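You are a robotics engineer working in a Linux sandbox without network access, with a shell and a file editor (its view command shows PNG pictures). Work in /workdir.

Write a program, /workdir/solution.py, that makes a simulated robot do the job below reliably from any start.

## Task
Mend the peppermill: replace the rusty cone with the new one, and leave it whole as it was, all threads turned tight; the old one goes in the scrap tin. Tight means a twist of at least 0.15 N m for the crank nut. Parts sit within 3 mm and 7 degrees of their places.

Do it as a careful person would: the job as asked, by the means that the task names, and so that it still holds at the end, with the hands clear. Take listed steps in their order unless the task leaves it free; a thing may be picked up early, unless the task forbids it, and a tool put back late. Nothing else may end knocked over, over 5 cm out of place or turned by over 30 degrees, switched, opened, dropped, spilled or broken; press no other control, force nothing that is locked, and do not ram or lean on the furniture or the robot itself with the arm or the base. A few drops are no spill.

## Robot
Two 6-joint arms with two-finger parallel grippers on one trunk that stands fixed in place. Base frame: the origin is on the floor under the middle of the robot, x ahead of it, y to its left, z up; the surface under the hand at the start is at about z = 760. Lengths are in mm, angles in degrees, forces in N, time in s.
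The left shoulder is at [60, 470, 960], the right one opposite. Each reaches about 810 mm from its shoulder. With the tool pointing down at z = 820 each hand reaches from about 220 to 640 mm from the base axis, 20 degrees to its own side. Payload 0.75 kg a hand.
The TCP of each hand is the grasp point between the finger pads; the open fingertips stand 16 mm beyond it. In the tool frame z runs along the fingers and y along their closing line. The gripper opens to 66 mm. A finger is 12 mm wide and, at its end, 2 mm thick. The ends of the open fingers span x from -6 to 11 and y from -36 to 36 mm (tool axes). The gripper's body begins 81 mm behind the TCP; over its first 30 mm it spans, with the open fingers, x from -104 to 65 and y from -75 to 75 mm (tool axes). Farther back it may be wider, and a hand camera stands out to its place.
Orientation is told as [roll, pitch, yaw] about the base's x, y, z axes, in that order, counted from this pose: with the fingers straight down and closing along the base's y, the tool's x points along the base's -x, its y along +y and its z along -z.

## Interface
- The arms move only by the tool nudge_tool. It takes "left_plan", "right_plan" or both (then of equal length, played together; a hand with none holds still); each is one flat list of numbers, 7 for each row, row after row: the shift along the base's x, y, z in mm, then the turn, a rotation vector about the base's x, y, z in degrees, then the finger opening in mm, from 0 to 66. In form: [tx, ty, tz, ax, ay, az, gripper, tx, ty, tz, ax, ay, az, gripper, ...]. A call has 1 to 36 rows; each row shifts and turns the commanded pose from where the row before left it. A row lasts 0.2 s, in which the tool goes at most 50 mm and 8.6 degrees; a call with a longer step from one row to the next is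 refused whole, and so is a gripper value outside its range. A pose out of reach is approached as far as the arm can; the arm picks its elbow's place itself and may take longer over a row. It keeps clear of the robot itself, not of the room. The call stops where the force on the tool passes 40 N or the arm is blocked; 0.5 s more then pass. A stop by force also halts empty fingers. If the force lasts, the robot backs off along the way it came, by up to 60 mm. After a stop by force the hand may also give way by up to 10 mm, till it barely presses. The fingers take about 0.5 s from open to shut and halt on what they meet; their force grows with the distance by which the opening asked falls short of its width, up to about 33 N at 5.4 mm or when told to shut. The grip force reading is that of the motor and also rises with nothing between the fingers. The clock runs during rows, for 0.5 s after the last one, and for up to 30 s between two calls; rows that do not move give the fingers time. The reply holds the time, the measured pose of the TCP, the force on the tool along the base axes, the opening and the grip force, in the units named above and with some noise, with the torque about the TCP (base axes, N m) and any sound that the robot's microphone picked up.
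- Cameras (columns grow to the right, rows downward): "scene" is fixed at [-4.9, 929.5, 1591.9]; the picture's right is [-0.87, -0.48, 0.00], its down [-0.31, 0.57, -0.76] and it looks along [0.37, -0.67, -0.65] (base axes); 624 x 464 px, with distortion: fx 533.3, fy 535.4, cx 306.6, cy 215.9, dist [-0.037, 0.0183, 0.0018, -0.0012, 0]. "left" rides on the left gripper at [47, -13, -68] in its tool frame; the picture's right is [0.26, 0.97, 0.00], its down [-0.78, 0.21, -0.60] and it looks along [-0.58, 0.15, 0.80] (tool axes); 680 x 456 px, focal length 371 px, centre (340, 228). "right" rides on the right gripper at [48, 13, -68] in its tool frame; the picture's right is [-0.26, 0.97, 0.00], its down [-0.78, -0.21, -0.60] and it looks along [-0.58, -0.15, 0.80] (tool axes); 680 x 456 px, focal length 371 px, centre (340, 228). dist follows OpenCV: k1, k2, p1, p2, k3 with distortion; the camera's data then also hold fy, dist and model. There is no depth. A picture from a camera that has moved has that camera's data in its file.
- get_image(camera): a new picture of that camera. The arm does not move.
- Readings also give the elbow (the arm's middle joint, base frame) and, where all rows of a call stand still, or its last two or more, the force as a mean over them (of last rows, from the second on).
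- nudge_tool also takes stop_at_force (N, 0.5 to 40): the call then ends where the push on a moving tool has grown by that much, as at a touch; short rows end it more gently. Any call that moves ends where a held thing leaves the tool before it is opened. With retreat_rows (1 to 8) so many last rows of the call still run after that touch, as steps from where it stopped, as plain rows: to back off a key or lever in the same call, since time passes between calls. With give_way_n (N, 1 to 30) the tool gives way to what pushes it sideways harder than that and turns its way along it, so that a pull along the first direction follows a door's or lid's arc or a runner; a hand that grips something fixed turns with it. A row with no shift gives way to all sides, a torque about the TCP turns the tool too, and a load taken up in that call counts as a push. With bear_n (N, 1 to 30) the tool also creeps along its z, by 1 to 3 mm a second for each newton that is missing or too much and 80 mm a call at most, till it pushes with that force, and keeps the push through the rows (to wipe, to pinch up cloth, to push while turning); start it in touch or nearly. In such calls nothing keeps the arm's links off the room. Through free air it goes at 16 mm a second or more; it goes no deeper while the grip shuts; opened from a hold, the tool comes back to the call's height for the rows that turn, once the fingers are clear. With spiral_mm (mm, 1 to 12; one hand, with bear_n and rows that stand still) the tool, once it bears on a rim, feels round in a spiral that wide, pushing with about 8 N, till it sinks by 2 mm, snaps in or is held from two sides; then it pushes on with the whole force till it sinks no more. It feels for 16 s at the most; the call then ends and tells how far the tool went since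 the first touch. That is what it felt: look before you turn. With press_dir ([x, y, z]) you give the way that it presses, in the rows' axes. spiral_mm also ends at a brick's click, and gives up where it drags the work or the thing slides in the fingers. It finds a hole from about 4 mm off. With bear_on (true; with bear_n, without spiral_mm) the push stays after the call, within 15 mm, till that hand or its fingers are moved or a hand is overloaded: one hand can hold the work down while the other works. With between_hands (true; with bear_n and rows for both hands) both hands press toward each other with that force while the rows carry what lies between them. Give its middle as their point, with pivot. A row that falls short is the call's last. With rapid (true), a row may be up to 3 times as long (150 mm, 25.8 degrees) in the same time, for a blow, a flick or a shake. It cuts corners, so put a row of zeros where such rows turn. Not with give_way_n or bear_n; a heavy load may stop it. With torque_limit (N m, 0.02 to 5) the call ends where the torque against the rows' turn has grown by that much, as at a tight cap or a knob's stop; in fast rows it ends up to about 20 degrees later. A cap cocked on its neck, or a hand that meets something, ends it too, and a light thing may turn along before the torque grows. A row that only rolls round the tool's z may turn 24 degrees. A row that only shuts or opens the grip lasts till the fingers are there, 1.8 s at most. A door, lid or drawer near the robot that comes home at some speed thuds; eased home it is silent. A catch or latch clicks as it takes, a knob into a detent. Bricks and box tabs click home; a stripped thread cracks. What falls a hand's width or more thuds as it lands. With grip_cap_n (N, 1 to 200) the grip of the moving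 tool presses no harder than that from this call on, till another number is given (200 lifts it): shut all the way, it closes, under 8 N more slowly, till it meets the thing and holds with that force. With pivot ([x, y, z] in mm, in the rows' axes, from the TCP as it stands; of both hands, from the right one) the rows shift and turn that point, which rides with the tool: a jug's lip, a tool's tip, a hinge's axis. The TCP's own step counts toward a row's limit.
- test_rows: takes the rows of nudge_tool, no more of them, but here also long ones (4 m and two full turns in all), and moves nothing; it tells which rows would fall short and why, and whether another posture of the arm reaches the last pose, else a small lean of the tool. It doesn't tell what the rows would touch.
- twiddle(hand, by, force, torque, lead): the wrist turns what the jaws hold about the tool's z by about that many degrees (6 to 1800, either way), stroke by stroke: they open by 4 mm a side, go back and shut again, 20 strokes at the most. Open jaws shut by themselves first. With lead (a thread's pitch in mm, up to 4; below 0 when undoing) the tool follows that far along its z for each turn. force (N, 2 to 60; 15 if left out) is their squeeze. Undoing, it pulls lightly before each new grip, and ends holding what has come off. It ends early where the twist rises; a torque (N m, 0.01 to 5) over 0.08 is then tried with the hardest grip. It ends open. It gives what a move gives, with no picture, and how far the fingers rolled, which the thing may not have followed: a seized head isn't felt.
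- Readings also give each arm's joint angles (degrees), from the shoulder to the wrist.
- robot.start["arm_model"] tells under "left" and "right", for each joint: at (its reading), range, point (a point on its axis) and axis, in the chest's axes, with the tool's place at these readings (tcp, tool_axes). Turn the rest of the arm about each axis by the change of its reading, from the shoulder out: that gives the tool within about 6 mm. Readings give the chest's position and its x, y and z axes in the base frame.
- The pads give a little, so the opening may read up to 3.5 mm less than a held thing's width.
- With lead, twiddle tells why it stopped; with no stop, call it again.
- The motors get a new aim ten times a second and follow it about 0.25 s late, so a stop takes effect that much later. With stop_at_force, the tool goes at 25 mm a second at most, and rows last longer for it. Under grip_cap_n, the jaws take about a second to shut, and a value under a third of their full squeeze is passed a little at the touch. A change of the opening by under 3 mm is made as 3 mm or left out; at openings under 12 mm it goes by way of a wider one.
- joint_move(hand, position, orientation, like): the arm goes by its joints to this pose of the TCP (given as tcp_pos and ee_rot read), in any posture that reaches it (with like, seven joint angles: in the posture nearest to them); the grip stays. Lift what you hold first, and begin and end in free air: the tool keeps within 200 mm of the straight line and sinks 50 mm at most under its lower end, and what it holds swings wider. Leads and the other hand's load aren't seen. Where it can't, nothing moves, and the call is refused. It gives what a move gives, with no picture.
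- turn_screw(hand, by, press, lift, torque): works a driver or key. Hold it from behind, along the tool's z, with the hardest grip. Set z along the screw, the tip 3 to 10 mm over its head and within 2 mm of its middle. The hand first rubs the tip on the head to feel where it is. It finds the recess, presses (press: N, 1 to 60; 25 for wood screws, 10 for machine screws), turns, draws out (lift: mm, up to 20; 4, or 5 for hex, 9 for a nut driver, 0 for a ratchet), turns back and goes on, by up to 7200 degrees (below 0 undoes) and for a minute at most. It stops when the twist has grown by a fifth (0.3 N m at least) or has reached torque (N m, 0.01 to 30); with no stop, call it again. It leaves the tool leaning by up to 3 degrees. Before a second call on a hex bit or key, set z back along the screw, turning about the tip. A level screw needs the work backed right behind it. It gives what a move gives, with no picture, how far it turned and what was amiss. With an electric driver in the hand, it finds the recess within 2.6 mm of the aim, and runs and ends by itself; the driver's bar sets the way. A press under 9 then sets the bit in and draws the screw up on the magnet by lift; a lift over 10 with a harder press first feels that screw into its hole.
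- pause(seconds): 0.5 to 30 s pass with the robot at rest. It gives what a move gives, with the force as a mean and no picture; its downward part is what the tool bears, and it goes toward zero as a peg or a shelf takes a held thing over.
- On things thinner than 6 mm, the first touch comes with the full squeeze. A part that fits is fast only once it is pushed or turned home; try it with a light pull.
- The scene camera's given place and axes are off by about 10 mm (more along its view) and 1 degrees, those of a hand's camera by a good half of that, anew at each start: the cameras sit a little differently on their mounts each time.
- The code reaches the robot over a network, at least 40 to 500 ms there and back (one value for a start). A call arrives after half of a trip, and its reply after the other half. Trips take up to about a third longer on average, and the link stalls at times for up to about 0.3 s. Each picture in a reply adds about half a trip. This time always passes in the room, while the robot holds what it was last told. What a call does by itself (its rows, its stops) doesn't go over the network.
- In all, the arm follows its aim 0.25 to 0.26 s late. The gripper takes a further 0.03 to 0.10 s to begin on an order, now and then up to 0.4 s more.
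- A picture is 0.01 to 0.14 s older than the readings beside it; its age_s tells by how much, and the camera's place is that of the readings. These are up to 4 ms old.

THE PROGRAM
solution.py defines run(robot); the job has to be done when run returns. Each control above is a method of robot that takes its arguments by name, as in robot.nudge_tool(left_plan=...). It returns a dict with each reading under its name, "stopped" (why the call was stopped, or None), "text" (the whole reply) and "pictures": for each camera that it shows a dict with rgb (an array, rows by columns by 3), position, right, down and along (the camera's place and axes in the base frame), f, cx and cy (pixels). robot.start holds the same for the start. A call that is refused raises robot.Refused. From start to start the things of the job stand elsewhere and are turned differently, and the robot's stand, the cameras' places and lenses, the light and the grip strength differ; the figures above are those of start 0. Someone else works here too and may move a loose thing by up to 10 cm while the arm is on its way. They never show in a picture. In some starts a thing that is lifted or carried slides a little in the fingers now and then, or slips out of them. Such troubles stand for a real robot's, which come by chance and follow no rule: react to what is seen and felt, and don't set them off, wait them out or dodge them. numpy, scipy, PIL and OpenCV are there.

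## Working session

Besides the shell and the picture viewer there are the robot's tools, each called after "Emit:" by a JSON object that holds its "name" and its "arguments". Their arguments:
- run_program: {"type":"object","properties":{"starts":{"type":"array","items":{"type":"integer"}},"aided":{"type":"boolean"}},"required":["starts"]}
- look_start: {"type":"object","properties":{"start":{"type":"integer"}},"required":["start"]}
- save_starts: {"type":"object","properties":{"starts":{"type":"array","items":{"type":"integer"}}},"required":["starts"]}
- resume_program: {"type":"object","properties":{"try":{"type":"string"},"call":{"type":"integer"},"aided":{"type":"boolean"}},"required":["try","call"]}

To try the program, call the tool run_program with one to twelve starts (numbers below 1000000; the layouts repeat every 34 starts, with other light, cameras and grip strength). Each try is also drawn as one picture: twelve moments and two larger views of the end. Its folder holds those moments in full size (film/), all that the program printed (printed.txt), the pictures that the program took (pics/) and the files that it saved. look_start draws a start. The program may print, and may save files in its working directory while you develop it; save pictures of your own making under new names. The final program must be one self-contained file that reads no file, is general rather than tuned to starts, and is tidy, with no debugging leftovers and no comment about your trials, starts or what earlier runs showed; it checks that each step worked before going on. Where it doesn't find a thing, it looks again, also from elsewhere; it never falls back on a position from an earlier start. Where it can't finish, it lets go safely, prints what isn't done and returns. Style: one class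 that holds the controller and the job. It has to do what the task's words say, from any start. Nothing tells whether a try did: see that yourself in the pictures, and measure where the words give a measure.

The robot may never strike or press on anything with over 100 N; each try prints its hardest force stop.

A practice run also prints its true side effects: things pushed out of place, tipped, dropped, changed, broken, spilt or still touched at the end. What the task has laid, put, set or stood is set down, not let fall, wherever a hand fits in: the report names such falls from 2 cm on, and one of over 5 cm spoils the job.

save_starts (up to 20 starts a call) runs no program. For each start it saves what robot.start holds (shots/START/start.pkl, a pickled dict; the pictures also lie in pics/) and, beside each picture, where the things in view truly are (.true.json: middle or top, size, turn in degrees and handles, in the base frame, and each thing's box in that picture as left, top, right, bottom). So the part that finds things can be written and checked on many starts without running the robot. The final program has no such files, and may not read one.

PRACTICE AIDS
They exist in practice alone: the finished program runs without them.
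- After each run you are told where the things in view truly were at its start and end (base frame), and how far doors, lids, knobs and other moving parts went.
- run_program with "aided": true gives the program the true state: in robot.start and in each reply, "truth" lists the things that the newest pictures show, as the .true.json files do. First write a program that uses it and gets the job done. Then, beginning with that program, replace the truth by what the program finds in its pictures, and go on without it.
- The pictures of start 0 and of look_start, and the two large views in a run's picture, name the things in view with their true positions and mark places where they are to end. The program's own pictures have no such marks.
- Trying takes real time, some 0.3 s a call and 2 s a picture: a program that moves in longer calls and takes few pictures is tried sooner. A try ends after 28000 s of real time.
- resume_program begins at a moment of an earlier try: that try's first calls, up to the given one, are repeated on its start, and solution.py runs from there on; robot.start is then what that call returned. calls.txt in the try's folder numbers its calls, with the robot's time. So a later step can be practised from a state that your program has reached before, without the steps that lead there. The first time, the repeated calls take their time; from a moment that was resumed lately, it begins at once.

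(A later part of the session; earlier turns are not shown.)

```bash
cd /workdir && cat src/c_models.py; cat src/dev.py src/exp.py src/exp2.py
```

```text
# The hand. Finger corners are in the tool's axes, y counted outward from the finger's inner face.

LEFT, RIGHT = "left", "right"
OTHER = {LEFT: RIGHT, RIGHT: LEFT}
OPEN = 66.0
PINCH = 10.0
MOUNT = {hand: pose((47.5, -12.5 * side, -67.9), rigid([[0.256 * side, 0.9667, 0], [-0.7757, 0.2053 * side, -0.5967],
                                                        [-0.5769, 0.1527 * side, 0.8025]]))
         for hand, side in ((LEFT, 1), (RIGHT, -1))}
FIELD = np.array([0.86, 0.56])
FINGER_EDGES = np.array([[[8.55, 0.1, 16], [-1.95, 0, 16]], [[9.3, 2.2, 11.7], [13.8, 14.4, -12.8]],
                         [[-3, 0.3, 13], [-14.95, 3.6, -20]]])
FINGER_HULL = np.array([[8.55, 0, 16], [-1.95, 0, 16], [19, 29, -42], [-28, 7, -56], [17, 3.6, -42],
                        [-26, 50, -50], [23, 40, -30]])
FINGER_SKIN = np.array([(3 + side * (6 + 0.25 * back), share * (2 + 0.45 * back), 16 - back)
                        for back in range(0, 96, 8) for side in (-1, 0, 1) for share in (0, 1)])
BODY_SKIN = np.array([*product((-27, 0, 27), np.linspace(-75, 75, 8), (-81, -112)),
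                      *product((-104, -80, -55), (-28, 0, 28), (-88, -112, -135)),
                      *product((40, 65), (-26, 0, 26), (-58, -85)),
                      *((*38 * heading(yaw)[:2], z) for yaw in range(0, 360, 45) for z in range(-230, -130, 30))])

# The arm: the distances from the TCP to the wrist and to the hand's middle, and the longest useful stretch from
# shoulder to wrist. For each joint: how far it sags for each millimetre that a degree of it lifts the hand, its
# friction play, which grows with the load, how much more it may stick at rest, the smallest step that is asked of
# it, and the step that is sure to free it.

WRIST = 200.0
HAND_MIDDLE = 130.0
STRETCH = 590.0
SOFTNESS = np.array([0, 0.125, 0.11, 0.5, 0.5, 0])
PLAY = np.array([0.3, 0, 0, 0.07, 0.17, 0.22])
GEAR_LOSS = 0.66
STICTION = np.array([0.1, 0, 0, 0.25, 0.25, 0.3])
LEAST_STEP = np.array([0.22, 0.2, 0.3, 0.08, 0.1, 0.3])
KICK = np.array([0, 0, 0, 0.45, 0.5, 0])

# The trunk, from the chest: a deck that carries the two arms' feet.

TRUNK = [block((-150, 178), (-620, 620), (-172, -122)), *(lathe([(95, -122), (75, 30)], 60, y, 12) for y in (-470, 470))]


def both_fingers(points, gap):
    return [points * [1, side, 1] + [0, side * gap / 2, 0] for side in (-1, 1)]


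def finger_hulls(gap):
    return [solid(points) for points in both_fingers(FINGER_HULL, gap)]


def hand_skin(gap):
    """Points on the hand, and the room that each of them needs."""
    points = np.vstack([*both_fingers(FINGER_SKIN, gap), BODY_SKIN])
    return points, np.minimum(0.15 * (16 - points[:, 2]), 10)


# The mill stands on its origin with x along the crank; each part has its origin under its own middle.

PLATE = [block((-54.4, 54.4), (-54.4, 54.4), (70, 76.8))]
BASE = [block((-56.8, 56.8), (-56.8, 56.8), (0, 7.5)), block((-49.8, 49.8), (-49.8, 49.8), (6.5, 71.5)), *PLATE,
        lathe([(21.5, 78), (21.5, 81.8), (19.5, 84)]), lathe([(5, 84), (5, 161)], facets=24),
        block((-3.5, 3.5), (-3.5, 3.5), (161, 169)), lathe([(2.9, 170), (2.9, 181.3), (1.8, 183)], facets=24)]
BASE += [ring(3, 78.5, x, y) for x in (-43, 43) for y in (-43, 43)]
PIN_TOP = 183
BOARD = [block((-50, 50), (-50, 50), (0, 10)), lathe([(4.5, 10), (4.5, 22)], facets=16)]
TIN = [solid([(x + 10 * np.cos(a), y + 10 * np.sin(a), z) for x in (-45, 45) for y in (-35, 35)
              for a in np.arange(16) * np.pi / 8 for z in (0, 25)])]
ENVELOPES = {"base": [block((-57, 57), (-57, 57), (0, 79)), block((-8, 8), (-69, 0), (0, 79)),
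                      lathe([(24, 0), (14, 190)], facets=12)],
             "hopper": [lathe([(32, 0), (32, 145), (14, 162)], facets=12)],
             "crank": [block((-15, 82), (-20, 20), (145, 197))]}

CONE = [lathe([(16.4, 0), (16.1, 11), (9.6, 24.4)]), lathe([(9.1, 24.4), (9.1, 38)]), ring(5.4, 38), ring(5.4, 38),
        ring(9.1, 38), wires([[r * heading(yaw) + (0, 0, z) for r, z in rib] for yaw in np.arange(16) * 22.5
                              for rib in (((16.9, 1), (16.5, 11)), ((16.5, 11), (10, 23.5)))])]
HOPPER = [lathe([(26.5, 0), (26.5, 39)]), lathe([(26.5, 37.3), (30.05, 41), (30.05, 60)]), ring(26.95, 60)]
BORE = [ring(21, 0), ring(25, 60)]
LID = [lathe([(31, 5.7), (31, 8.5), (10, 15.7)]), lathe([(10, 15.7), (10, 28)]), ring(5.5, 28),
       lathe([(26.5, 0), (26.5, 6)])]
CRANK = [block((-9.95, 9.95), (-9.95, 9.95), (0, 10)), block((9.9, 74.5), (-5.9, 5.9), (0.5, 4.6)),
         lathe([(6.4, 5.3), (10.75, 11.2), (10.75, 30.3), (6.1, 34.8)], 66), ring(5.5, 10, sides=4)]
NUT = [lathe([(11.75, 0), (11.75, 14.2), (7.8, 18.6), (2, 20.2)])]


def part(shape, seat, holds, steps, tilts, topple=28, sure=0.3, hand=LEFT):
    """seat is its height on the mill. holds are the x, z and width of the places where it can be pinched, the first
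    being the one for fitting it. On its way down the shaft it passes the steps. It can rest at the tilts, and rocks
    upright from a tilt up to topple. A fit that scores sure is believed. The hand brings it to its end."""
    return SimpleNamespace(shape=shape, seat=seat, holds=holds, steps=steps, tilts=tilts, topple=topple, sure=sure,
                           hand=hand, corners=np.unique(np.vstack([body.ends[:, 0] for body in shape]), axis=0))


NUT_WIDTH = 24
PARTS = {"nut": part(NUT, 170, [(0, 10.5, NUT_WIDTH)], (183,), (0, 90)),
         "crank": part(CRANK, 160, [(0, 8.5, 20), (66, 20, 21.5)], (183, 170), (0, 88, -88, 180), 20),
         "lid": part(LID, 132, [(0, 23.5, 20), (0, 4, 58)], (183, 170, 161, 138), (0, 137, 180), 55, 0.23),
         "hopper": part(HOPPER, 78, [(0, 48, 60), (0, 18, 53)], (122, 84), (0, 87, 180)),
         "old cone": part(CONE, 84, [(0, 31.5, 18), (0, 6, 33)], (), (0, 105), sure=0.2, hand=RIGHT),
         "new cone": part(CONE, 84, [(0, 31.5, 18), (0, 6, 33)], (183, 170, 161), (0, 27, 105), sure=0.2)}
DROOPS = [pose(rotation=turn([0, angle, 0])) for angle in (0, 5.5, 11)]
THREAD = 6.0
PITCH = 1.0
FACET = 45

# The table is charted in square cells. The things at its back are no higher than WALL.

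CELL = 4
WALL = 270
CELLS = np.stack(np.meshgrid(np.arange(100, 820, CELL), np.arange(-460, 820, CELL), indexing="ij"), -1)


def charted(chart, points):
    cells = np.clip(np.round((points[..., :2] - CELLS[0, 0]) / CELL).astype(int), 0, np.array(chart.shape) - 1)
    return chart[cells[..., 0], cells[..., 1]]


def middle(name, place):
    corners = carry(place, PARTS[name].corners)
    return (corners.min(0) + corners.max(0)) / 2


def resting(name, point, rotation):
    """The pose of a part that is turned so and rests on the level of this point, with its middle over it."""
    turned = pose(rotation=rotation)
    lowest = carry(turned, PARTS[name].corners)[:, 2].min()
    return pose(point - np.append(middle(name, turned)[:2], lowest), rotation)


def grasping(hold, yaw, lean):
    """The hand's pose, in the part's frame, as it pinches the part at a hold."""
    height = hold[1] + 4 * min(abs(np.sin(np.radians(lean))), 0.5)
    return pointing((hold[0], 0, height), yaw, lean) @ pose((0, 0, -PINCH))


def grasping_ends(name, yaw, side):
    """The hand's pose, in the part's frame, as it pinches the part by its two ends."""
    return upright((0, 0, PARTS[name].corners[:, 2].max() / 2), yaw) @ pose(rotation=turn([90 * side, 0, 0])) @ pose(
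        (0, 0, -PINCH - 3))


def girth(name, grasp):
    """How wide a part is where this grasp pinches it."""
    if abs(grasp[2, 1]) > 0.7:
        return PARTS[name].corners[:, 2].max()
    pinch = carry(grasp, (0, 0, PINCH))
    return min(PARTS[name].holds, key=lambda hold: norm(pinch - (hold[0], 0, hold[1])))[2]


def opening(width):
    return min(width + 16, OPEN)


def straddles(name, place, grasp):
    """Whether the open fingers come down past the part itself."""
    points = carry(place @ grasp, hand_skin(opening(girth(name, grasp)))[0])
    swept = np.vstack([points + (0, 0, height) for height in range(0, 36, 4)])
    return distances(carry(inv(place), swept), PARTS[name].shape).min() > 1




import pickle, time, base64
np.set_printoptions(suppress=True, precision=1, linewidth=200)
STATE = None
LOG = open('log.txt', 'w', buffering=1)
LOG2 = open('settle.txt', 'w', buffering=1)
def log(*a): print(*a, file=LOG)
class Spy:
    def __init__(s, r): s.r = r; s.start = r.start; s.Refused = r.Refused; s.T = {}; s.n = 0; s.tr(r.start); s.calls = []
    def tr(s, r):
        for t in r.get('truth', []): s.T[t['name']] = t
    def __getattr__(s, k):
        def f(**a):
            r = getattr(s.r, k)(**a); s.n += 1; s.tr(r)
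            s.calls.append((s.n, k, a, {x: y for x, y in r.items() if x != 'pictures'}))
            x = [t for t in r['text'].split('\n') if not t.startswith(('left_', 'right_', 'chest', 't:', 'left joints', 'right joints', 'taken'))]
            if x or r['stopped']: log('  #%d' % s.n, k, x)
            return r
        return f
class Dev(Mender):
    def look(s, hand, *a, **k):
        v = super().look(hand, *a, **k); v.name = 'v%03d' % s.robot.n; s.lastname = v.name
        cv2.imwrite(v.name + '.png', np.asarray(v.picture['rgb'])[:, :, ::-1])
        pickle.dump(dict(camera=v.camera, tool=s.tool(hand), joints=v.joints, gap=s.reply[hand + '_finger_gap'], mill=s.mill, table=s.table, truth=dict(s.robot.T), hand=hand, fitted=dict(s.fitted), mount=s.arms[hand].mount, grip=s.arms[hand].grip, held=s.arms[hand].held, places=dict(getattr(s, 'places', {}))), open(v.name + '.pkl', 'wb'))
        return v
    def note(s, tag, name, score, place):
        if tag == 'settle': print('#%d' % s.robot.n, score, place.round(1), s.arms[name].bias.round(2).tolist(), file=LOG2); return
        if tag == 'trouble': log('#%d' % s.robot.n, 'TROUBLE', name); s.save(); return
        if tag in ('moments', 'press'): log('#%d' % s.robot.n, tag, '%.2f' % score, *[int(round(x * (100 if tag == 'moments' else 1))) for x in place]); return
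        h = s.busy
        if tag in ('closed', 'down', 'aimed', 'lowered', 'nut'):
            log('#%d' % s.robot.n, tag, name, '%.2f' % score, 'err', difference(s.tool(h), place), 'F', s.reply[h + '_ft_force'], 'gap', s.reply[h + '_finger_gap'])
        elif tag == 'grip': log('#%d' % s.robot.n, tag, name, '%.2f' % score, difference(place, s.tool(h) @ s.arms[h].grip))
        elif tag in ('mill', 'shaft'): log('#%d' % s.robot.n, tag, name, '%.2f' % score, difference(place, raised(s.mill, PARTS[name].seat if name else 0)))
        else: log('#%d' % s.robot.n, tag, name, '%.2f' % score, place[:3, 3], 'yaw %.0f tilt %.0f' % (bearing(place[:, 0]), slant(place)))
    def scene(s):
        cv2.imwrite('s%03d.png' % (s.robot.n + 1), np.asarray(s.robot.get_image(camera='scene')['pictures']['scene']['rgb'])[:, :, ::-1])
    def st(s, tag, hand='left', target=None):
        t = s.tool(hand); A = s.arms[hand]
        log('#%d' % s.robot.n, tag, 't', s.reply['t'], 'p', t[:3, 3] - (0 if s.mill is None else s.mill[:3, 3]), *(() if target is None else ('err', difference(t, target))), 'lag', solve_joints(A, A.command, A.joints) - A.joints, 'F', s.reply[hand + '_ft_force'], 'Mz', s.reply[hand + '_moment'][2], 'gap', s.reply[hand + '_finger_gap'])
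    def truth(s, *names):
        log('     truth', *['%s %s y%d t%d;' % (n, np.array(t['centre']).astype(int), t['yaw'], t['tilt']) for n in names for t in [s.robot.T.get(n)] if t and 'yaw' in t and 'centre' in t])
    def save(s, tag=''):
        d = {k: v for k, v in s.__dict__.items() if k != 'robot' and not callable(v)}
        d['reply'] = {k: v for k, v in d['reply'].items() if k != 'pictures'}
        pickle.dump((d, s.robot.n, s.robot.T), open('state_%d.pkl' % s.robot.n, 'wb')); log('== saved', s.robot.n, tag, time.strftime('%H:%M:%S'))
    def next_step(s):
        s.save(str(s.fitted)); return super().next_step()
def run(robot):
    spy = Spy(robot)
    try:
        import signal
        def bell(*a): raise RuntimeError('WATCHDOG')
        signal.signal(signal.SIGALRM, bell); signal.alarm(2400)
    except Exception as e: log('no alarm', e)
    if STATE:
        m = Dev.__new__(Dev); d, spy.n, T = pickle.loads(base64.b64decode(STATE)); m.__dict__.update(d); m.robot = spy; m.__dict__.setdefault('trunk', placed(TRUNK, pose((0, 0, 960)))); m.__dict__.setdefault('ready', True); m.__dict__.setdefault('home', m.mill[:3, 3]); spy.T = {**T, **spy.T}
    else: m = Dev(spy)
    try: exp(m, 'left')
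    except Exception:
        import traceback; log(traceback.format_exc()[-900:]); print('EXC')
    finally: pickle.dump(m.robot.calls, open('calls.pkl', 'wb'))
def exp(m, L):
    m.mend(); m.truth(*m.robot.T); m.save('end')
def exp(m, L):
    import os
    m.setbacks = 0
    if 'new cone' in m.fitted and 'crank' in m.places and m.handled == 'crank' and m.fitted.get('lid') is not None and m.robot.n == 469: m.fitted.pop('lid')
    m.survey = m.recover
    stop = m.next_step
    def nxt():
        s = stop()
        return None if m.handled in m.fitted and m.handled != 'lid' else s
    m.next_step = nxt
    m.mend(); m.truth(*m.robot.T); m.save('end')
```

```bash
cd /workdir && sed -n 1,270p src/d_job.py
```

```text
SURVEY = {LEFT: [pointing((330, y, 1060), 0, -20) for y in (560, 360, 170, 30)],
          RIGHT: [pointing((340, y, 1060), 0, -20) for y in (-310, -180, -50)]}
ASIDE = {LEFT: pointing((320, 380, 1060), 0), RIGHT: pointing((320, -330, 1060), 0)}
STACK = ["new cone", "hopper", "lid", "crank", "nut"]
SURE = 0.36
LOOSE = (10, 10, 6, 12, 12, 12)
STROKE = 270
IDLE = 0.16
TIGHT = 0.24
FIRM = 0.31
WRIST_TILT = 42
SHAFT_LEAN = 27
PATIENCE = 20
SIDES = [(-30, 0), (30, 14), *product((0, -60, 60, -90, 90, -125, 125), (0, -18, 14))]
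FEELERS = [np.zeros(3)] * 2 + [size * heading(yaw + 45 * size) for size in (1, 2) for yaw in (0, 180, 90, 270)]


class Trouble(Exception):
    """A step did not work out; another attempt may."""


class Mender:
    def __init__(self, robot):
        self.robot = robot
        self.reply = robot.start
        self.arms = {hand: self.read_arm(hand) for hand in (LEFT, RIGHT)}
        self.trunk = placed(TRUNK, pose(self.reply["chest position"]))
        self.table = 760.0
        self.mill = self.home = self.board = self.tin = None
        self.fitted = dict.fromkeys(["old cone", "hopper", "lid", "crank", "nut"], 0.0)
        self.places, self.misses, self.blocked = {}, [], []
        self.ready = self.scrapped = self.tight = False
        self.setbacks = 0
        self.handled = self.in_the_way = None
        self.busy = RIGHT
        self.room = np.zeros(CELLS.shape[:2])
        self.walls = np.zeros(CELLS.shape[:2])
        self.leeway = np.full(CELLS.shape[:2], np.inf)
        self.open = np.zeros(CELLS.shape[:2], bool)

    # The arms

    def read_arm(self, hand):
        model, chest = self.reply["arm_model"][hand], np.array(self.reply["chest position"])
        axes = np.array(model["axis"])[JOINTS]
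        arm = SimpleNamespace(axes=axes / norm(axes, axis=1, keepdims=True),
                              points=np.array(model["point"])[JOINTS] + chest, rest=np.array(model["at"])[JOINTS],
                              limits=np.array(model["range"])[JOINTS].T,
                              tool=pose(chest + model["tcp"], rigid(model["tool_axes"])), offsets=np.zeros(6),
                              base=np.eye(4), doubt=4, bias=np.zeros(6), gap=OPEN, mount=MOUNT[hand],
                              nod=np.eye(4), command=self.read_tool(hand), held=None, grip=None, width=0)
        arm.joints = solve_joints(arm, self.read_tool(hand), arm.rest)
        return arm

    def read_tool(self, hand):
        return told_pose(self.reply[hand + "_tcp_pos"], self.reply[hand + "_ee_rot"])

    def take_reply(self, reply):
        self.reply = reply
        for hand, arm in self.arms.items():
            arm.joints = solve_joints(arm, self.read_tool(hand), np.array(reply[hand + "_joint angles"])[JOINTS])

    def tool(self, hand, joints=None):
        """Where the hand truly is at these joint readings, by the calibration."""
        arm = self.arms[hand]
        return arm.base @ kinematics(arm, (arm.joints if joints is None else joints) + arm.offsets)[0]

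    def joints_for(self, hand, target, near=None):
        arm = self.arms[hand]
        if near is None:
            radial = self.radial(hand, target[:3, 3])
            near = np.array([-radial, 15, 80, 0, 80, wrapped(bearing(target[:, 1]) - 90 - radial)])
        joints = solve_joints(arm, inv(arm.base) @ target, near + arm.offsets) - arm.offsets
        return np.append(joints[:5], wrapped(joints[5]))

    def beside(self, hand, target, joints):
        """The joint angles for a pose that lie next to these, as far as the joints' ends allow."""
        end, (low, high) = self.joints_for(hand, self.drawn_in(hand, target), joints), self.arms[hand].limits
        return np.clip(joints + wrapped(end - joints), low + 4, high - 4)

    def radial(self, hand, point):
        return bearing(np.asarray(point)[:2] - self.arms[hand].points[1, :2])

    def outreach(self, hand, target):
        """The line from the shoulder to the wrist."""
        arm = self.arms[hand]
        return carry(target, (0, 0, -WRIST)) - carry(arm.base, arm.points[1])

    def drawn_in(self, hand, target):
        """The pose, brought toward the shoulder as far as the arm's length asks."""
        line = self.outreach(hand, target)
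        excess = norm(line[:2]) - np.sqrt(max(STRETCH ** 2 - line[2] ** 2, 0))
        return pose(-heading(bearing(line)) * max(excess, 0)) @ target

    def reaches(self, hand, target):
        """Whether the arm takes this pose with ease: off its joints' ends and off a straight elbow or wrist."""
        if norm(self.outreach(hand, target)) > STRETCH + 0.1:
            return False
        joints, (low, high) = self.joints_for(hand, target), self.arms[hand].limits
        return bool(norm(difference(self.tool(hand, joints), target)) < 0.1 and abs(joints[3]) < 80
                    and joints[4] > 20 and (joints > low + 10).all() and (joints < high - 10).all())

    def anchor(self, hand):
        """Commands the present pose outright, so that the command is known exactly."""
        arm = self.arms[hand]
        here = self.holding_command(hand)
        position = here[:3, 3].round(1).tolist()
        orientation = Rotation.from_matrix(here[:3, :3] @ DOWN).as_euler("xyz", degrees=True).round(1).tolist()
        try:
            self.take_reply(self.robot.joint_move(hand=hand, position=position, orientation=orientation))
            arm.command = told_pose(position, orientation)
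        except self.robot.Refused:
            arm.command = self.read_tool(hand)

    def send(self, hand, commands, pace=8, **options):
        """Sends commanded poses as rows, each turning by pace degrees at the most, rounded as the robot rounds."""
        arm, rows = self.arms[hand], []
        for command in commands:
            step = difference(command, arm.command)
            for left in range(int(max(norm(step[:3]) / 48, norm(step[3:]) / pace)) + 1, 0, -1):
                row = difference(command, arm.command) / left
                row = np.append(row[:3].round(1), row[3:].round(2))
                rows.append(row.tolist() + [float(arm.gap)])
                arm.command = advanced(arm.command, row)
        for first in range(0, len(rows), 36):
            self.take_reply(self.robot.nudge_tool(**{hand + "_plan": sum(rows[first:first + 36], [])}, **options))
            if self.reply["stopped"] or "out of reach" in self.reply["text"]:
                reason = self.reply["stopped"] or "a pose was out of reach"
                self.anchor(hand)
                raise Trouble(reason)

    def slack(self, hand, joints):
        """How far the command of each joint has to lead it to bear the arm's weight, and to overcome friction."""
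        arm = self.arms[hand]
        tool, jacobian = kinematics(arm, joints)
        sag = SOFTNESS * (jacobian[2] - np.cross(np.radians(jacobian[3:].T), tool[:3, 2] * HAND_MIDDLE)[:, 2])
        return sag + arm.bias, PLAY + GEAR_LOSS * np.abs(sag)

    def holding_command(self, hand):
        arm = self.arms[hand]
        return kinematics(arm, arm.joints + self.slack(hand, arm.joints)[0])[0]

    def follow(self, hand, path, touching=False):
        """Leads the joints along a path, each commanded past its friction on the side that it moves to."""
        arm = self.arms[hand]
        side, last, commands = np.zeros(6), arm.joints.copy(), []
        for index, joints in enumerate(path):
            way = path[min(index + 1, len(path) - 1)] - last
            moving = np.abs(way) > LEAST_STEP
            side[moving], last[moving] = np.sign(way)[moving], joints[moving]
            sag, play = self.slack(hand, joints)
            commands.append(kinematics(arm, joints + sag + side * play)[0])
        self.send(hand, commands + commands[-1:] * 2)
        if not touching:
            excess = solve_joints(arm, arm.command, arm.joints) - arm.joints - sag
            arm.bias = arm.bias + excess - np.clip(excess, -play - STICTION, play + STICTION)

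    def relax(self, hand):
        """Lets the command ask for no more than staying here."""
        self.send(hand, [self.holding_command(hand)])

    def line(self, hand, joints, end, stride):
        """Joint angles that lead the hand on a straight line from one posture to another, within the joints' ends."""
        unrolled, (low, high) = np.array([1, 1, 1, 1, 1, 0]), self.arms[hand].limits
        start, near = self.tool(hand, joints * unrolled), joints * unrolled
        step = difference(self.tool(hand, end * unrolled), start)
        turning = norm(step[3:]) + abs(end[5] - joints[5])
        count = int(max(norm(step[:3]) / stride, turning / 7.5)) + 1
        path = []
        for share in np.arange(1, count + 1) / count:
            near = self.joints_for(hand, advanced(start, step * share), near)
            path.append(near + (1 - unrolled) * (joints + (end - joints) * share))
        return list(np.clip(path, low + 4, high - 4))

    def move(self, hand, target, stride=8, touching=False):
        target = self.drawn_in(hand, target) if norm(self.outreach(hand, target)) > STRETCH + 8 else target
        self.follow(hand, self.line(hand, self.arms[hand].joints, self.joints_for(hand, target), stride), touching)

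    def lift(self, hand, height):
        joints = self.arms[hand].joints
        self.follow(hand, self.line(hand, joints, self.beside(hand, raised(self.tool(hand), height), joints), 8))

    def settle(self, hand, target, within=0.7, height=2.0):
        """Corrects the hand's pose. The wrist makes the steps that are too small for the big joints; where it would
        stick, it goes too far and comes back."""
        arm = self.arms[hand]
        weights = np.array([1, 1, within / height, 0.5, 0.5, 0.5])
        for attempt in range(8):
            error = difference(target, self.tool(hand))
            self.note("settle", hand, attempt, error)
            if norm(error[:2]) < within * (1 + attempt / 12) and abs(error[2]) < height and norm(error[3:]) < 1.3:
                break
            jacobian = kinematics(arm, arm.joints)[1]
            step = np.linalg.solve(jacobian, error)
            free = (np.abs(step) > LEAST_STEP) | (np.arange(6) > 2)
            step[:] = 0
            step[free] = np.linalg.lstsq(jacobian[:, free] * weights[:, None], error * weights, rcond=None)[0]
            step[np.abs(step) < LEAST_STEP] = 0
            goal = arm.joints + step * min(1, 4 / max(np.abs(step).max(), 4))
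            kick = np.sign(step) * KICK * (np.abs(step) < KICK)
            self.follow(hand, [goal + kick, goal + kick, goal + kick, goal] if kick.any() else [goal])

    def lower(self, hand, target, heights):
        """Goes down through these heights over a pose; gives the one at which something holds it up, or None."""
        for height in heights:
            for lead in (0, 2.5, 5):
                self.move(hand, raised(target, height - lead), stride=6, touching=True)
                reached = self.tool(hand)[2, 3] - target[2, 3]
                if reached < height + 2.5:
                    break
                if lead == 5 or self.reply[hand + "_ft_force"][2] > (9 if lead else 12):
                    return reached
        return None

    def roll(self, hand, angle, rise=0.0):
        """Turns the hand about its own axis, clockwise as seen from the wrist."""
        start, count = self.arms[hand].command, int(abs(angle) / 20) + 1
        self.send(hand, [shifted(start, np.array([0, 0, -rise, 0, 0, angle]) * (k + 1) / count)
                         for k in range(count)], pace=24)

    def set_gap(self, hand, gap):
        arm = self.arms[hand]
        arm.gap = gap
        self.send(hand, [arm.command] * 2)

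    def holds(self, hand):
        arm = self.arms[hand]
        return arm.gap == 0 and abs(self.reply[hand + "_finger_gap"] + 1 - arm.width) < 3.5 + arm.width / 20

    def pinch(self, hand, width):
        """Shuts the fingers; tells whether they hold something of this width."""
        self.relax(hand)
        self.set_gap(hand, 0)
        self.arms[hand].width = width
        return self.holds(hand)

    def release(self, hand):
        self.relax(hand)
        self.set_gap(hand, opening(max(self.arms[hand].width, self.reply[hand + "_finger_gap"])))
        self.arms[hand].held = None

    # Keeping clear of things

    def obstacles(self, spare=()):
        solids = self.trunk + [body for name, place in self.places.items() if name not in spare
                               for body in placed(PARTS[name].shape, place)]
        mill = [body for name, shape in ENVELOPES.items() for body in shape
                if name not in self.places and name != self.arms[LEFT].held]
        for name, shape, place in (("board", BOARD, self.board), ("tin", TIN, self.tin), ("mill", mill, self.mill)):
            solids += placed(shape, place) if place is not None and name not in spare else []
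        return solids

    def headroom(self, points, solids, sheer=True):
        """How far each point is from the table, from these solids, and from the large things at the table's back.

        These are taken to rise sheer, or else to lean away as the leaflet does."""
        height, wall = points[:, 2] - self.table, charted(self.walls, points)
        room = np.minimum(np.where(wall > 0, (height - wall) / 2, height), distances(points, solids))
        return np.minimum(room, np.maximum(charted(self.leeway, points), height - WALL)) if sheer else room

    def fits(self, hand, target, gap, solids, rise=40, sheer=True, care=1.0):
        """Whether the hand can come down to this pose from above, with that share of the usual room."""
        points, need = hand_skin(gap)
        poses = (target, raised(target, rise))
        return (all((self.headroom(carry(place, points), solids, sheer) >= care * need).all() for place in poses)
                and all(self.reaches(hand, place) for place in poses)
                and self.headroom(self.forearm(hand, target), solids, sheer).min() > 32)

    def forearm(self, hand, target):
        """Points on the forearm's axis."""
```

```bash
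cd /workdir && sed -n 271,520p src/d_job.py
```

```text
        axis = kinematics(self.arms[hand], self.joints_for(hand, target))[1][3:, 3]
        return carry(target, (0, 0, -WRIST)) + np.arange(0, 250, 20)[:, None] * axis

    def clears(self, hand, place, solids, margin):
        """Whether the hand, and what it holds, has this much room to spare at a pose."""
        arm = self.arms[hand]
        points, need = hand_skin(max(arm.gap, self.reply[hand + "_finger_gap"]))
        if arm.held:
            load = carry(arm.grip, PARTS[arm.held].corners[::3])
            points, need = np.vstack([points, load]), np.append(need, np.zeros(len(load)))
        return (self.headroom(carry(place, points), solids) > need + margin).all()

    def travel(self, hand, target):
        """Goes up, across and down to a pose, at the lowest level at which the hand and its load pass over all.

        The other hand first makes way."""
        if self.busy != hand:
            self.travel(self.busy, ASIDE[self.busy])
        self.busy = hand
        arm, solids = self.arms[hand], self.obstacles()
        start, target = self.tool(hand), self.drawn_in(hand, target)
        lowest, end = max(start[2, 3], target[2, 3]), self.joints_for(hand, target)
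        for level in np.arange(lowest, max(self.table + 350, lowest + 1), 15):
            up, over = (self.beside(hand, raised(place, level - place[2, 3]), joints)
                        for place, joints in ((start, arm.joints), (target, end)))
            across = self.line(hand, up, over, 35)
            if all(self.clears(hand, self.tool(hand, joints), solids, 18) for joints in across[:-1]):
                break
        arm.bias = arm.bias / 2
        self.follow(hand, self.line(hand, arm.joints, up, 30) + across + self.line(hand, over, end, 20))

    # Seeing

    def look(self, hand):
        view = prepare(self.robot.get_image(camera=hand)["pictures"][hand], np.eye(4))
        view.hand, view.joints, view.gap = hand, self.arms[hand].joints, self.reply[hand + "_finger_gap"]
        return self.aimed(view)

    def aimed(self, view, without=()):
        """The view as the present calibration places it, with the fingers and these solids left out."""
        arm, tool = self.arms[view.hand], self.tool(view.hand, view.joints)
        view = SimpleNamespace(**{**vars(view), "camera": tool @ arm.nod @ arm.mount})
        covered = silhouette(view, placed(finger_hulls(view.gap), tool @ arm.nod) + [*without], margin=4)
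        view.free = (~covered).astype(np.uint8)
        return view

    def vantage(self, hand, point, height, swing, lean):
        """A pose this high over the table, or higher where need be, that shows the point between the fingers."""
        yaw = self.radial(hand, point) + swing
        for lean in range(lean, max(lean, 30) + 1, 4):
            back = (height + 70 - (point[2] - self.table)) * np.tan(np.radians(24 + lean)) - 47 - 1.1 * lean
            target = pointing((*(point - heading(yaw) * back)[:2], self.table + height), yaw, lean)
            if norm(self.outreach(hand, target)) < STRETCH + 15:
                break
        solids, target = self.obstacles(), self.drawn_in(hand, target)
        while not self.clears(hand, target, solids, 15):
            target = self.drawn_in(hand, raised(target, 15))
        return target

    def look_from(self, hand, target):
        self.travel(hand, target)
        return self.look(hand)

    def watch(self, hand, point, height, swing=0, lean=0):
        return self.look_from(hand, self.vantage(hand, point, height, swing, lean))

    def in_sight(self, hand, target, points, solids):
        """The share of the points that the hand's camera would see from this pose, among these solids."""
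        camera = target @ self.arms[hand].mount
        local = carry(inv(camera), points)
        framed = (np.abs(local[:, :2]) < FIELD * local[:, 2:]).all(1)
        return np.mean(framed & ~hidden(points, camera[:3, 3], solids + placed(finger_hulls(OPEN), target)))

    def sweep(self, hand, attempt=0):
        """Pictures of this hand's side of the table."""
        shift = pose(np.array([40, 50, 0]) * (0, -1, 1)[attempt % 3])
        return [self.look_from(hand, shift @ target) for target in SURVEY[hand]]

    def calibrate_camera(self, views):
        """Finds where a hand's camera sits from the open fingers, which alone stay put from picture to picture."""
        mount = MOUNT[views[0].hand]
        picture = {**views[0].picture, "rgb": np.mean([view.picture["rgb"] for view in views], axis=0)}
        edges = [wires(points) for points in both_fingers(FINGER_EDGES, OPEN)]
        view = prepare(picture, mount)
        guesses = [pose(mount[:3, 2] * depth) for depth in range(-24, 25, 2)]
        score, tool = max((refine([view], edges, np.eye(4), (8, 8, 10, 0.5, 0.5, 0.5), start=start)
                           for _, _, start in slide(view, edge_maps(view), edges, guesses, 70)[:5]), key=SCORE)
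        if score < 0.55:
            raise Trouble("the fingers were not found in the picture")
        self.arms[views[0].hand].mount = inv(tool) @ mount
        return score

    def reconcile(self, hand, sightings):
        """Finds the joints' offsets and the camera's nod that explain these sightings of the mill; gives the misfits.

        The left arm's sightings say where the mill is; the right arm's are brought into line with that."""
        arm = self.arms[hand]
        weights = np.array([1, 1, 1, 3, 3, 3]) / 0.5
        spread = np.array([0.01, 0.4, 0.4, 3, 3, 3, 0.3, 0.3, 0.3, 100, 100, 100, 100])

        def stand(x):
            return upright(self.mill[:3, 3] + x[9:12], bearing(self.mill[:, 0]) + x[12])

        def errors(x):
            eye = inv(pose(rotation=turn(x[6:9])) @ arm.mount)
            return np.concatenate([difference(stand(x) @ inv(seen) @ eye, kinematics(arm, joints + x[:6])[0]) * weights
                                   for _, joints, seen in sightings] + [x / spread])

        fit = least_squares(errors, np.zeros(13), loss="soft_l1")
        arm.offsets, arm.nod = fit.x[:6], pose(rotation=turn(fit.x[6:9]))
        if hand == LEFT:
            self.mill = stand(fit.x)
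            self.table = self.mill[2, 3]
        else:
            arm.base = self.mill @ inv(stand(fit.x))
        return norm(fit.fun[:-13].reshape(-1, 6), axis=1) / 2

    def calibrate_arm(self, hand):
        """Calibrates an arm by pictures of the mill from several sides, and gives these pictures."""
        shape, views, fits = self.mill_shape(without=["crank"]), [], {}

        def sight(index, turns=(0,), depths=(-12, 0, 12)):
            view = self.aimed(views[index])
            guesses = [self.mill @ upright((0, 0, z), yaw) for yaw in turns for z in depths]
            score, place = locate(view, shape, guesses, 80, (15, 15, 10, 4, 4, 5), 2 + len(turns) // 3)[0]
            if score > max(SURE, fits.get(index, [0])[0]):
                fits[index] = score, view.joints, inv(view.camera) @ place
                self.mill = place if hand == LEFT else self.mill
                self.reconcile(hand, list(fits.values()))

        for height, swing, lean in ((300, 0, 0), (245, -50, 0), (245, 45, 0), (215, 0, 22), (235, 0, -8)):
            views.append(self.watch(hand, carry(self.mill, (0, 0, 95)), height, swing, lean))
            sight(len(views) - 1, range(-45, 45, 10) if hand == LEFT and not fits else (0,))
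        for index in range(len(views)):
            sight(index, depths=(0,))
        if len(fits) < 4 or np.median(self.reconcile(hand, list(fits.values()))) > 3:
            raise Trouble("the pictures of the mill do not agree")
        self.arms[hand].doubt = 1
        return views

    def face_crank(self, views):
        """Turns the mill's frame by the quarter turns that bring its x along the crank."""
        views, turns = [self.aimed(view) for view in views], [upright((0, 0, 0), yaw) for yaw in (0, 90, 180, 270)]
        scores = [max(refine(views, CRANK, self.part_on_mill("crank") @ quarter @ droop, (1, 1, 1, 1, 3, 4))[0]
                      for droop in DROOPS) for quarter in turns]
        self.mill = self.mill @ turns[np.argmax(scores)]

    def part_on_mill(self, name):
        return raised(self.mill, PARTS[name].seat + self.fitted.get(name, 0))

    def mill_shape(self, without=()):
        return BASE + [body for name, height in self.fitted.items() if name not in without
                       for body in placed(PARTS[name].shape, pose((0, 0, PARTS[name].seat + height)))]

    def known(self, spare=None):
        """The trunk, the mill and the loose parts, where they are thought to be."""
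        loose = [body for name, place in self.places.items() if name != spare
                 for body in placed(PARTS[name].shape, place)]
        return self.trunk + placed(self.mill_shape(), self.mill) + loose

    def holders(self):
        """The board and the tin, as far as they have been found."""
        return [body for shape, place in ((BOARD, self.board), (TIN, self.tin)) if place is not None
                for body in placed(shape, place)]

    def cells(self, height):
        return np.dstack([CELLS, np.full(CELLS.shape[:2], self.table + height)])

    def tally(self, views, test, height=0):
        """For each cell, whether the point this high over it is seen, and in what share of the views it passes."""
        points, (seen, passed) = self.cells(height), np.zeros((2, *CELLS.shape[:2]))
        for view in views:
            pixels, eye = project(view, points), view.camera[:3, 3]
            shown = sample(view.free, pixels) * (norm(points - eye, axis=2) < 2 * (eye[2] - self.table))
            seen += shown
            passed += shown * sample(test(view).astype(np.uint8), pixels)
        return seen > 0, passed / np.maximum(seen, 1)

    def spot(self, views, shape, height, chroma, yaws, without=()):
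        """The best fit, with its score, of a large thing of warm colour that stands amid the bare table."""
        views = [self.aimed(view, without) for view in views]
        colour = ndimage.uniform_filter(self.tally(views, lambda view: warm(view, chroma), height)[1], 90 // CELL)
        bare = ndimage.binary_closing(np.pad(self.tally(views, bare_table)[1] > 0.4, 60), np.ones((50, 1)))
        likely = colour * ndimage.uniform_filter(bare[60:-60, 60:-60] * 1.0, 140 // CELL) ** 2
        peaks = (likely == ndimage.maximum_filter(likely, 90 // CELL)) & (likely > 0.15)
        fits = [(0.0, None)]
        for point in self.cells(0)[peaks & (likely > 0.5 * likely.max())][:6]:
            middle, guesses = point + (0, 0, height), [upright(point, yaw) for yaw in yaws]
            shown = [covering(view, view.free > 0, middle[None], 150)[0] for view in views]
            for view in (views[k] for k in np.argsort(shown)[-2:] if shown[k] > 0.4):
                doubt = self.arms[view.hand].doubt
                fits += locate(view, shape, guesses, 45, (30, 30, 2 * doubt, doubt, doubt, 10), 2)
        return max(fits, key=SCORE)

    def spot_mill(self, views):
        score, mill = self.spot(views, self.mill_shape(without=["crank"]), 78, 28, range(0, 90, 10))
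        if score < 0.2:
            raise Trouble("the mill was not found")
        self.mill = upright((*mill[:2, 3], self.table), bearing(mill[:, 0]))

    def spot_tin(self, views):
        score, tin = self.spot(views, TIN, 10, 28, range(0, 180, 15), self.known())
        self.tin = upright((*tin[:2, 3], self.table), bearing(tin[:, 0])) if score > SURE else None

    def spot_board(self, views):
        tin = [] if self.tin is None else placed(TIN, self.tin)
        score, board = self.spot(views, BOARD, 10, 8, range(0, 90, 15), self.known() + tin)
        self.board = upright((*board[:2, 3], self.table), bearing(board[:, 0])) if score > SURE else None

    def chart(self, views):
        """Charts the table: the room round each cell, and how high the large things at its back may rise."""
        seen, bare = self.tally([self.aimed(view, self.known()) for view in views], bare_table)
        pieces = ndimage.label(bare >= 0.5)[0]
        free = pieces == np.bincount(pieces[pieces > 0]).argmax()
        self.open, self.room = ndimage.binary_fill_holes(free), ndimage.distance_transform_edt(free) * CELL
        foreign = ~free & (distances(self.cells(5).reshape(-1, 3), self.obstacles()) > 22).reshape(free.shape)
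        pieces = ndimage.label(ndimage.binary_opening(np.pad(foreign, 8, constant_values=True), iterations=3))[0]
        outside = (pieces == pieces[4, 4])[8:-8, 8:-8]
        behind = outside & seen & (np.cumsum(free, axis=0) > 15)
        self.walls = np.minimum(2 * CELL * ndimage.distance_transform_edt(~free) * behind, WALL)
        self.leeway = CELL * ndimage.distance_transform_edt(~ndimage.binary_opening(behind, iterations=4))

    def survey(self):
        """Calibrates both arms, charts the table and finds the things on it."""
        views = []
        for hand in (LEFT, RIGHT):
            self.anchor(hand)
        for hand in (LEFT, RIGHT):
            for attempt in range(3):
                try:
                    swept = self.sweep(hand, attempt)
                    self.calibrate_camera(swept)
                    if hand == LEFT:
                        self.spot_mill(swept)
                    views += swept + self.calibrate_arm(hand)
                    break
                except Trouble:
                    if attempt == 2:
                        raise
            self.face_crank(views)
            self.chart(views)
        self.spot_tin(views)
        self.spot_board(views)
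        self.chart(views)
        self.home, self.ready = self.mill[:3, 3], True
```

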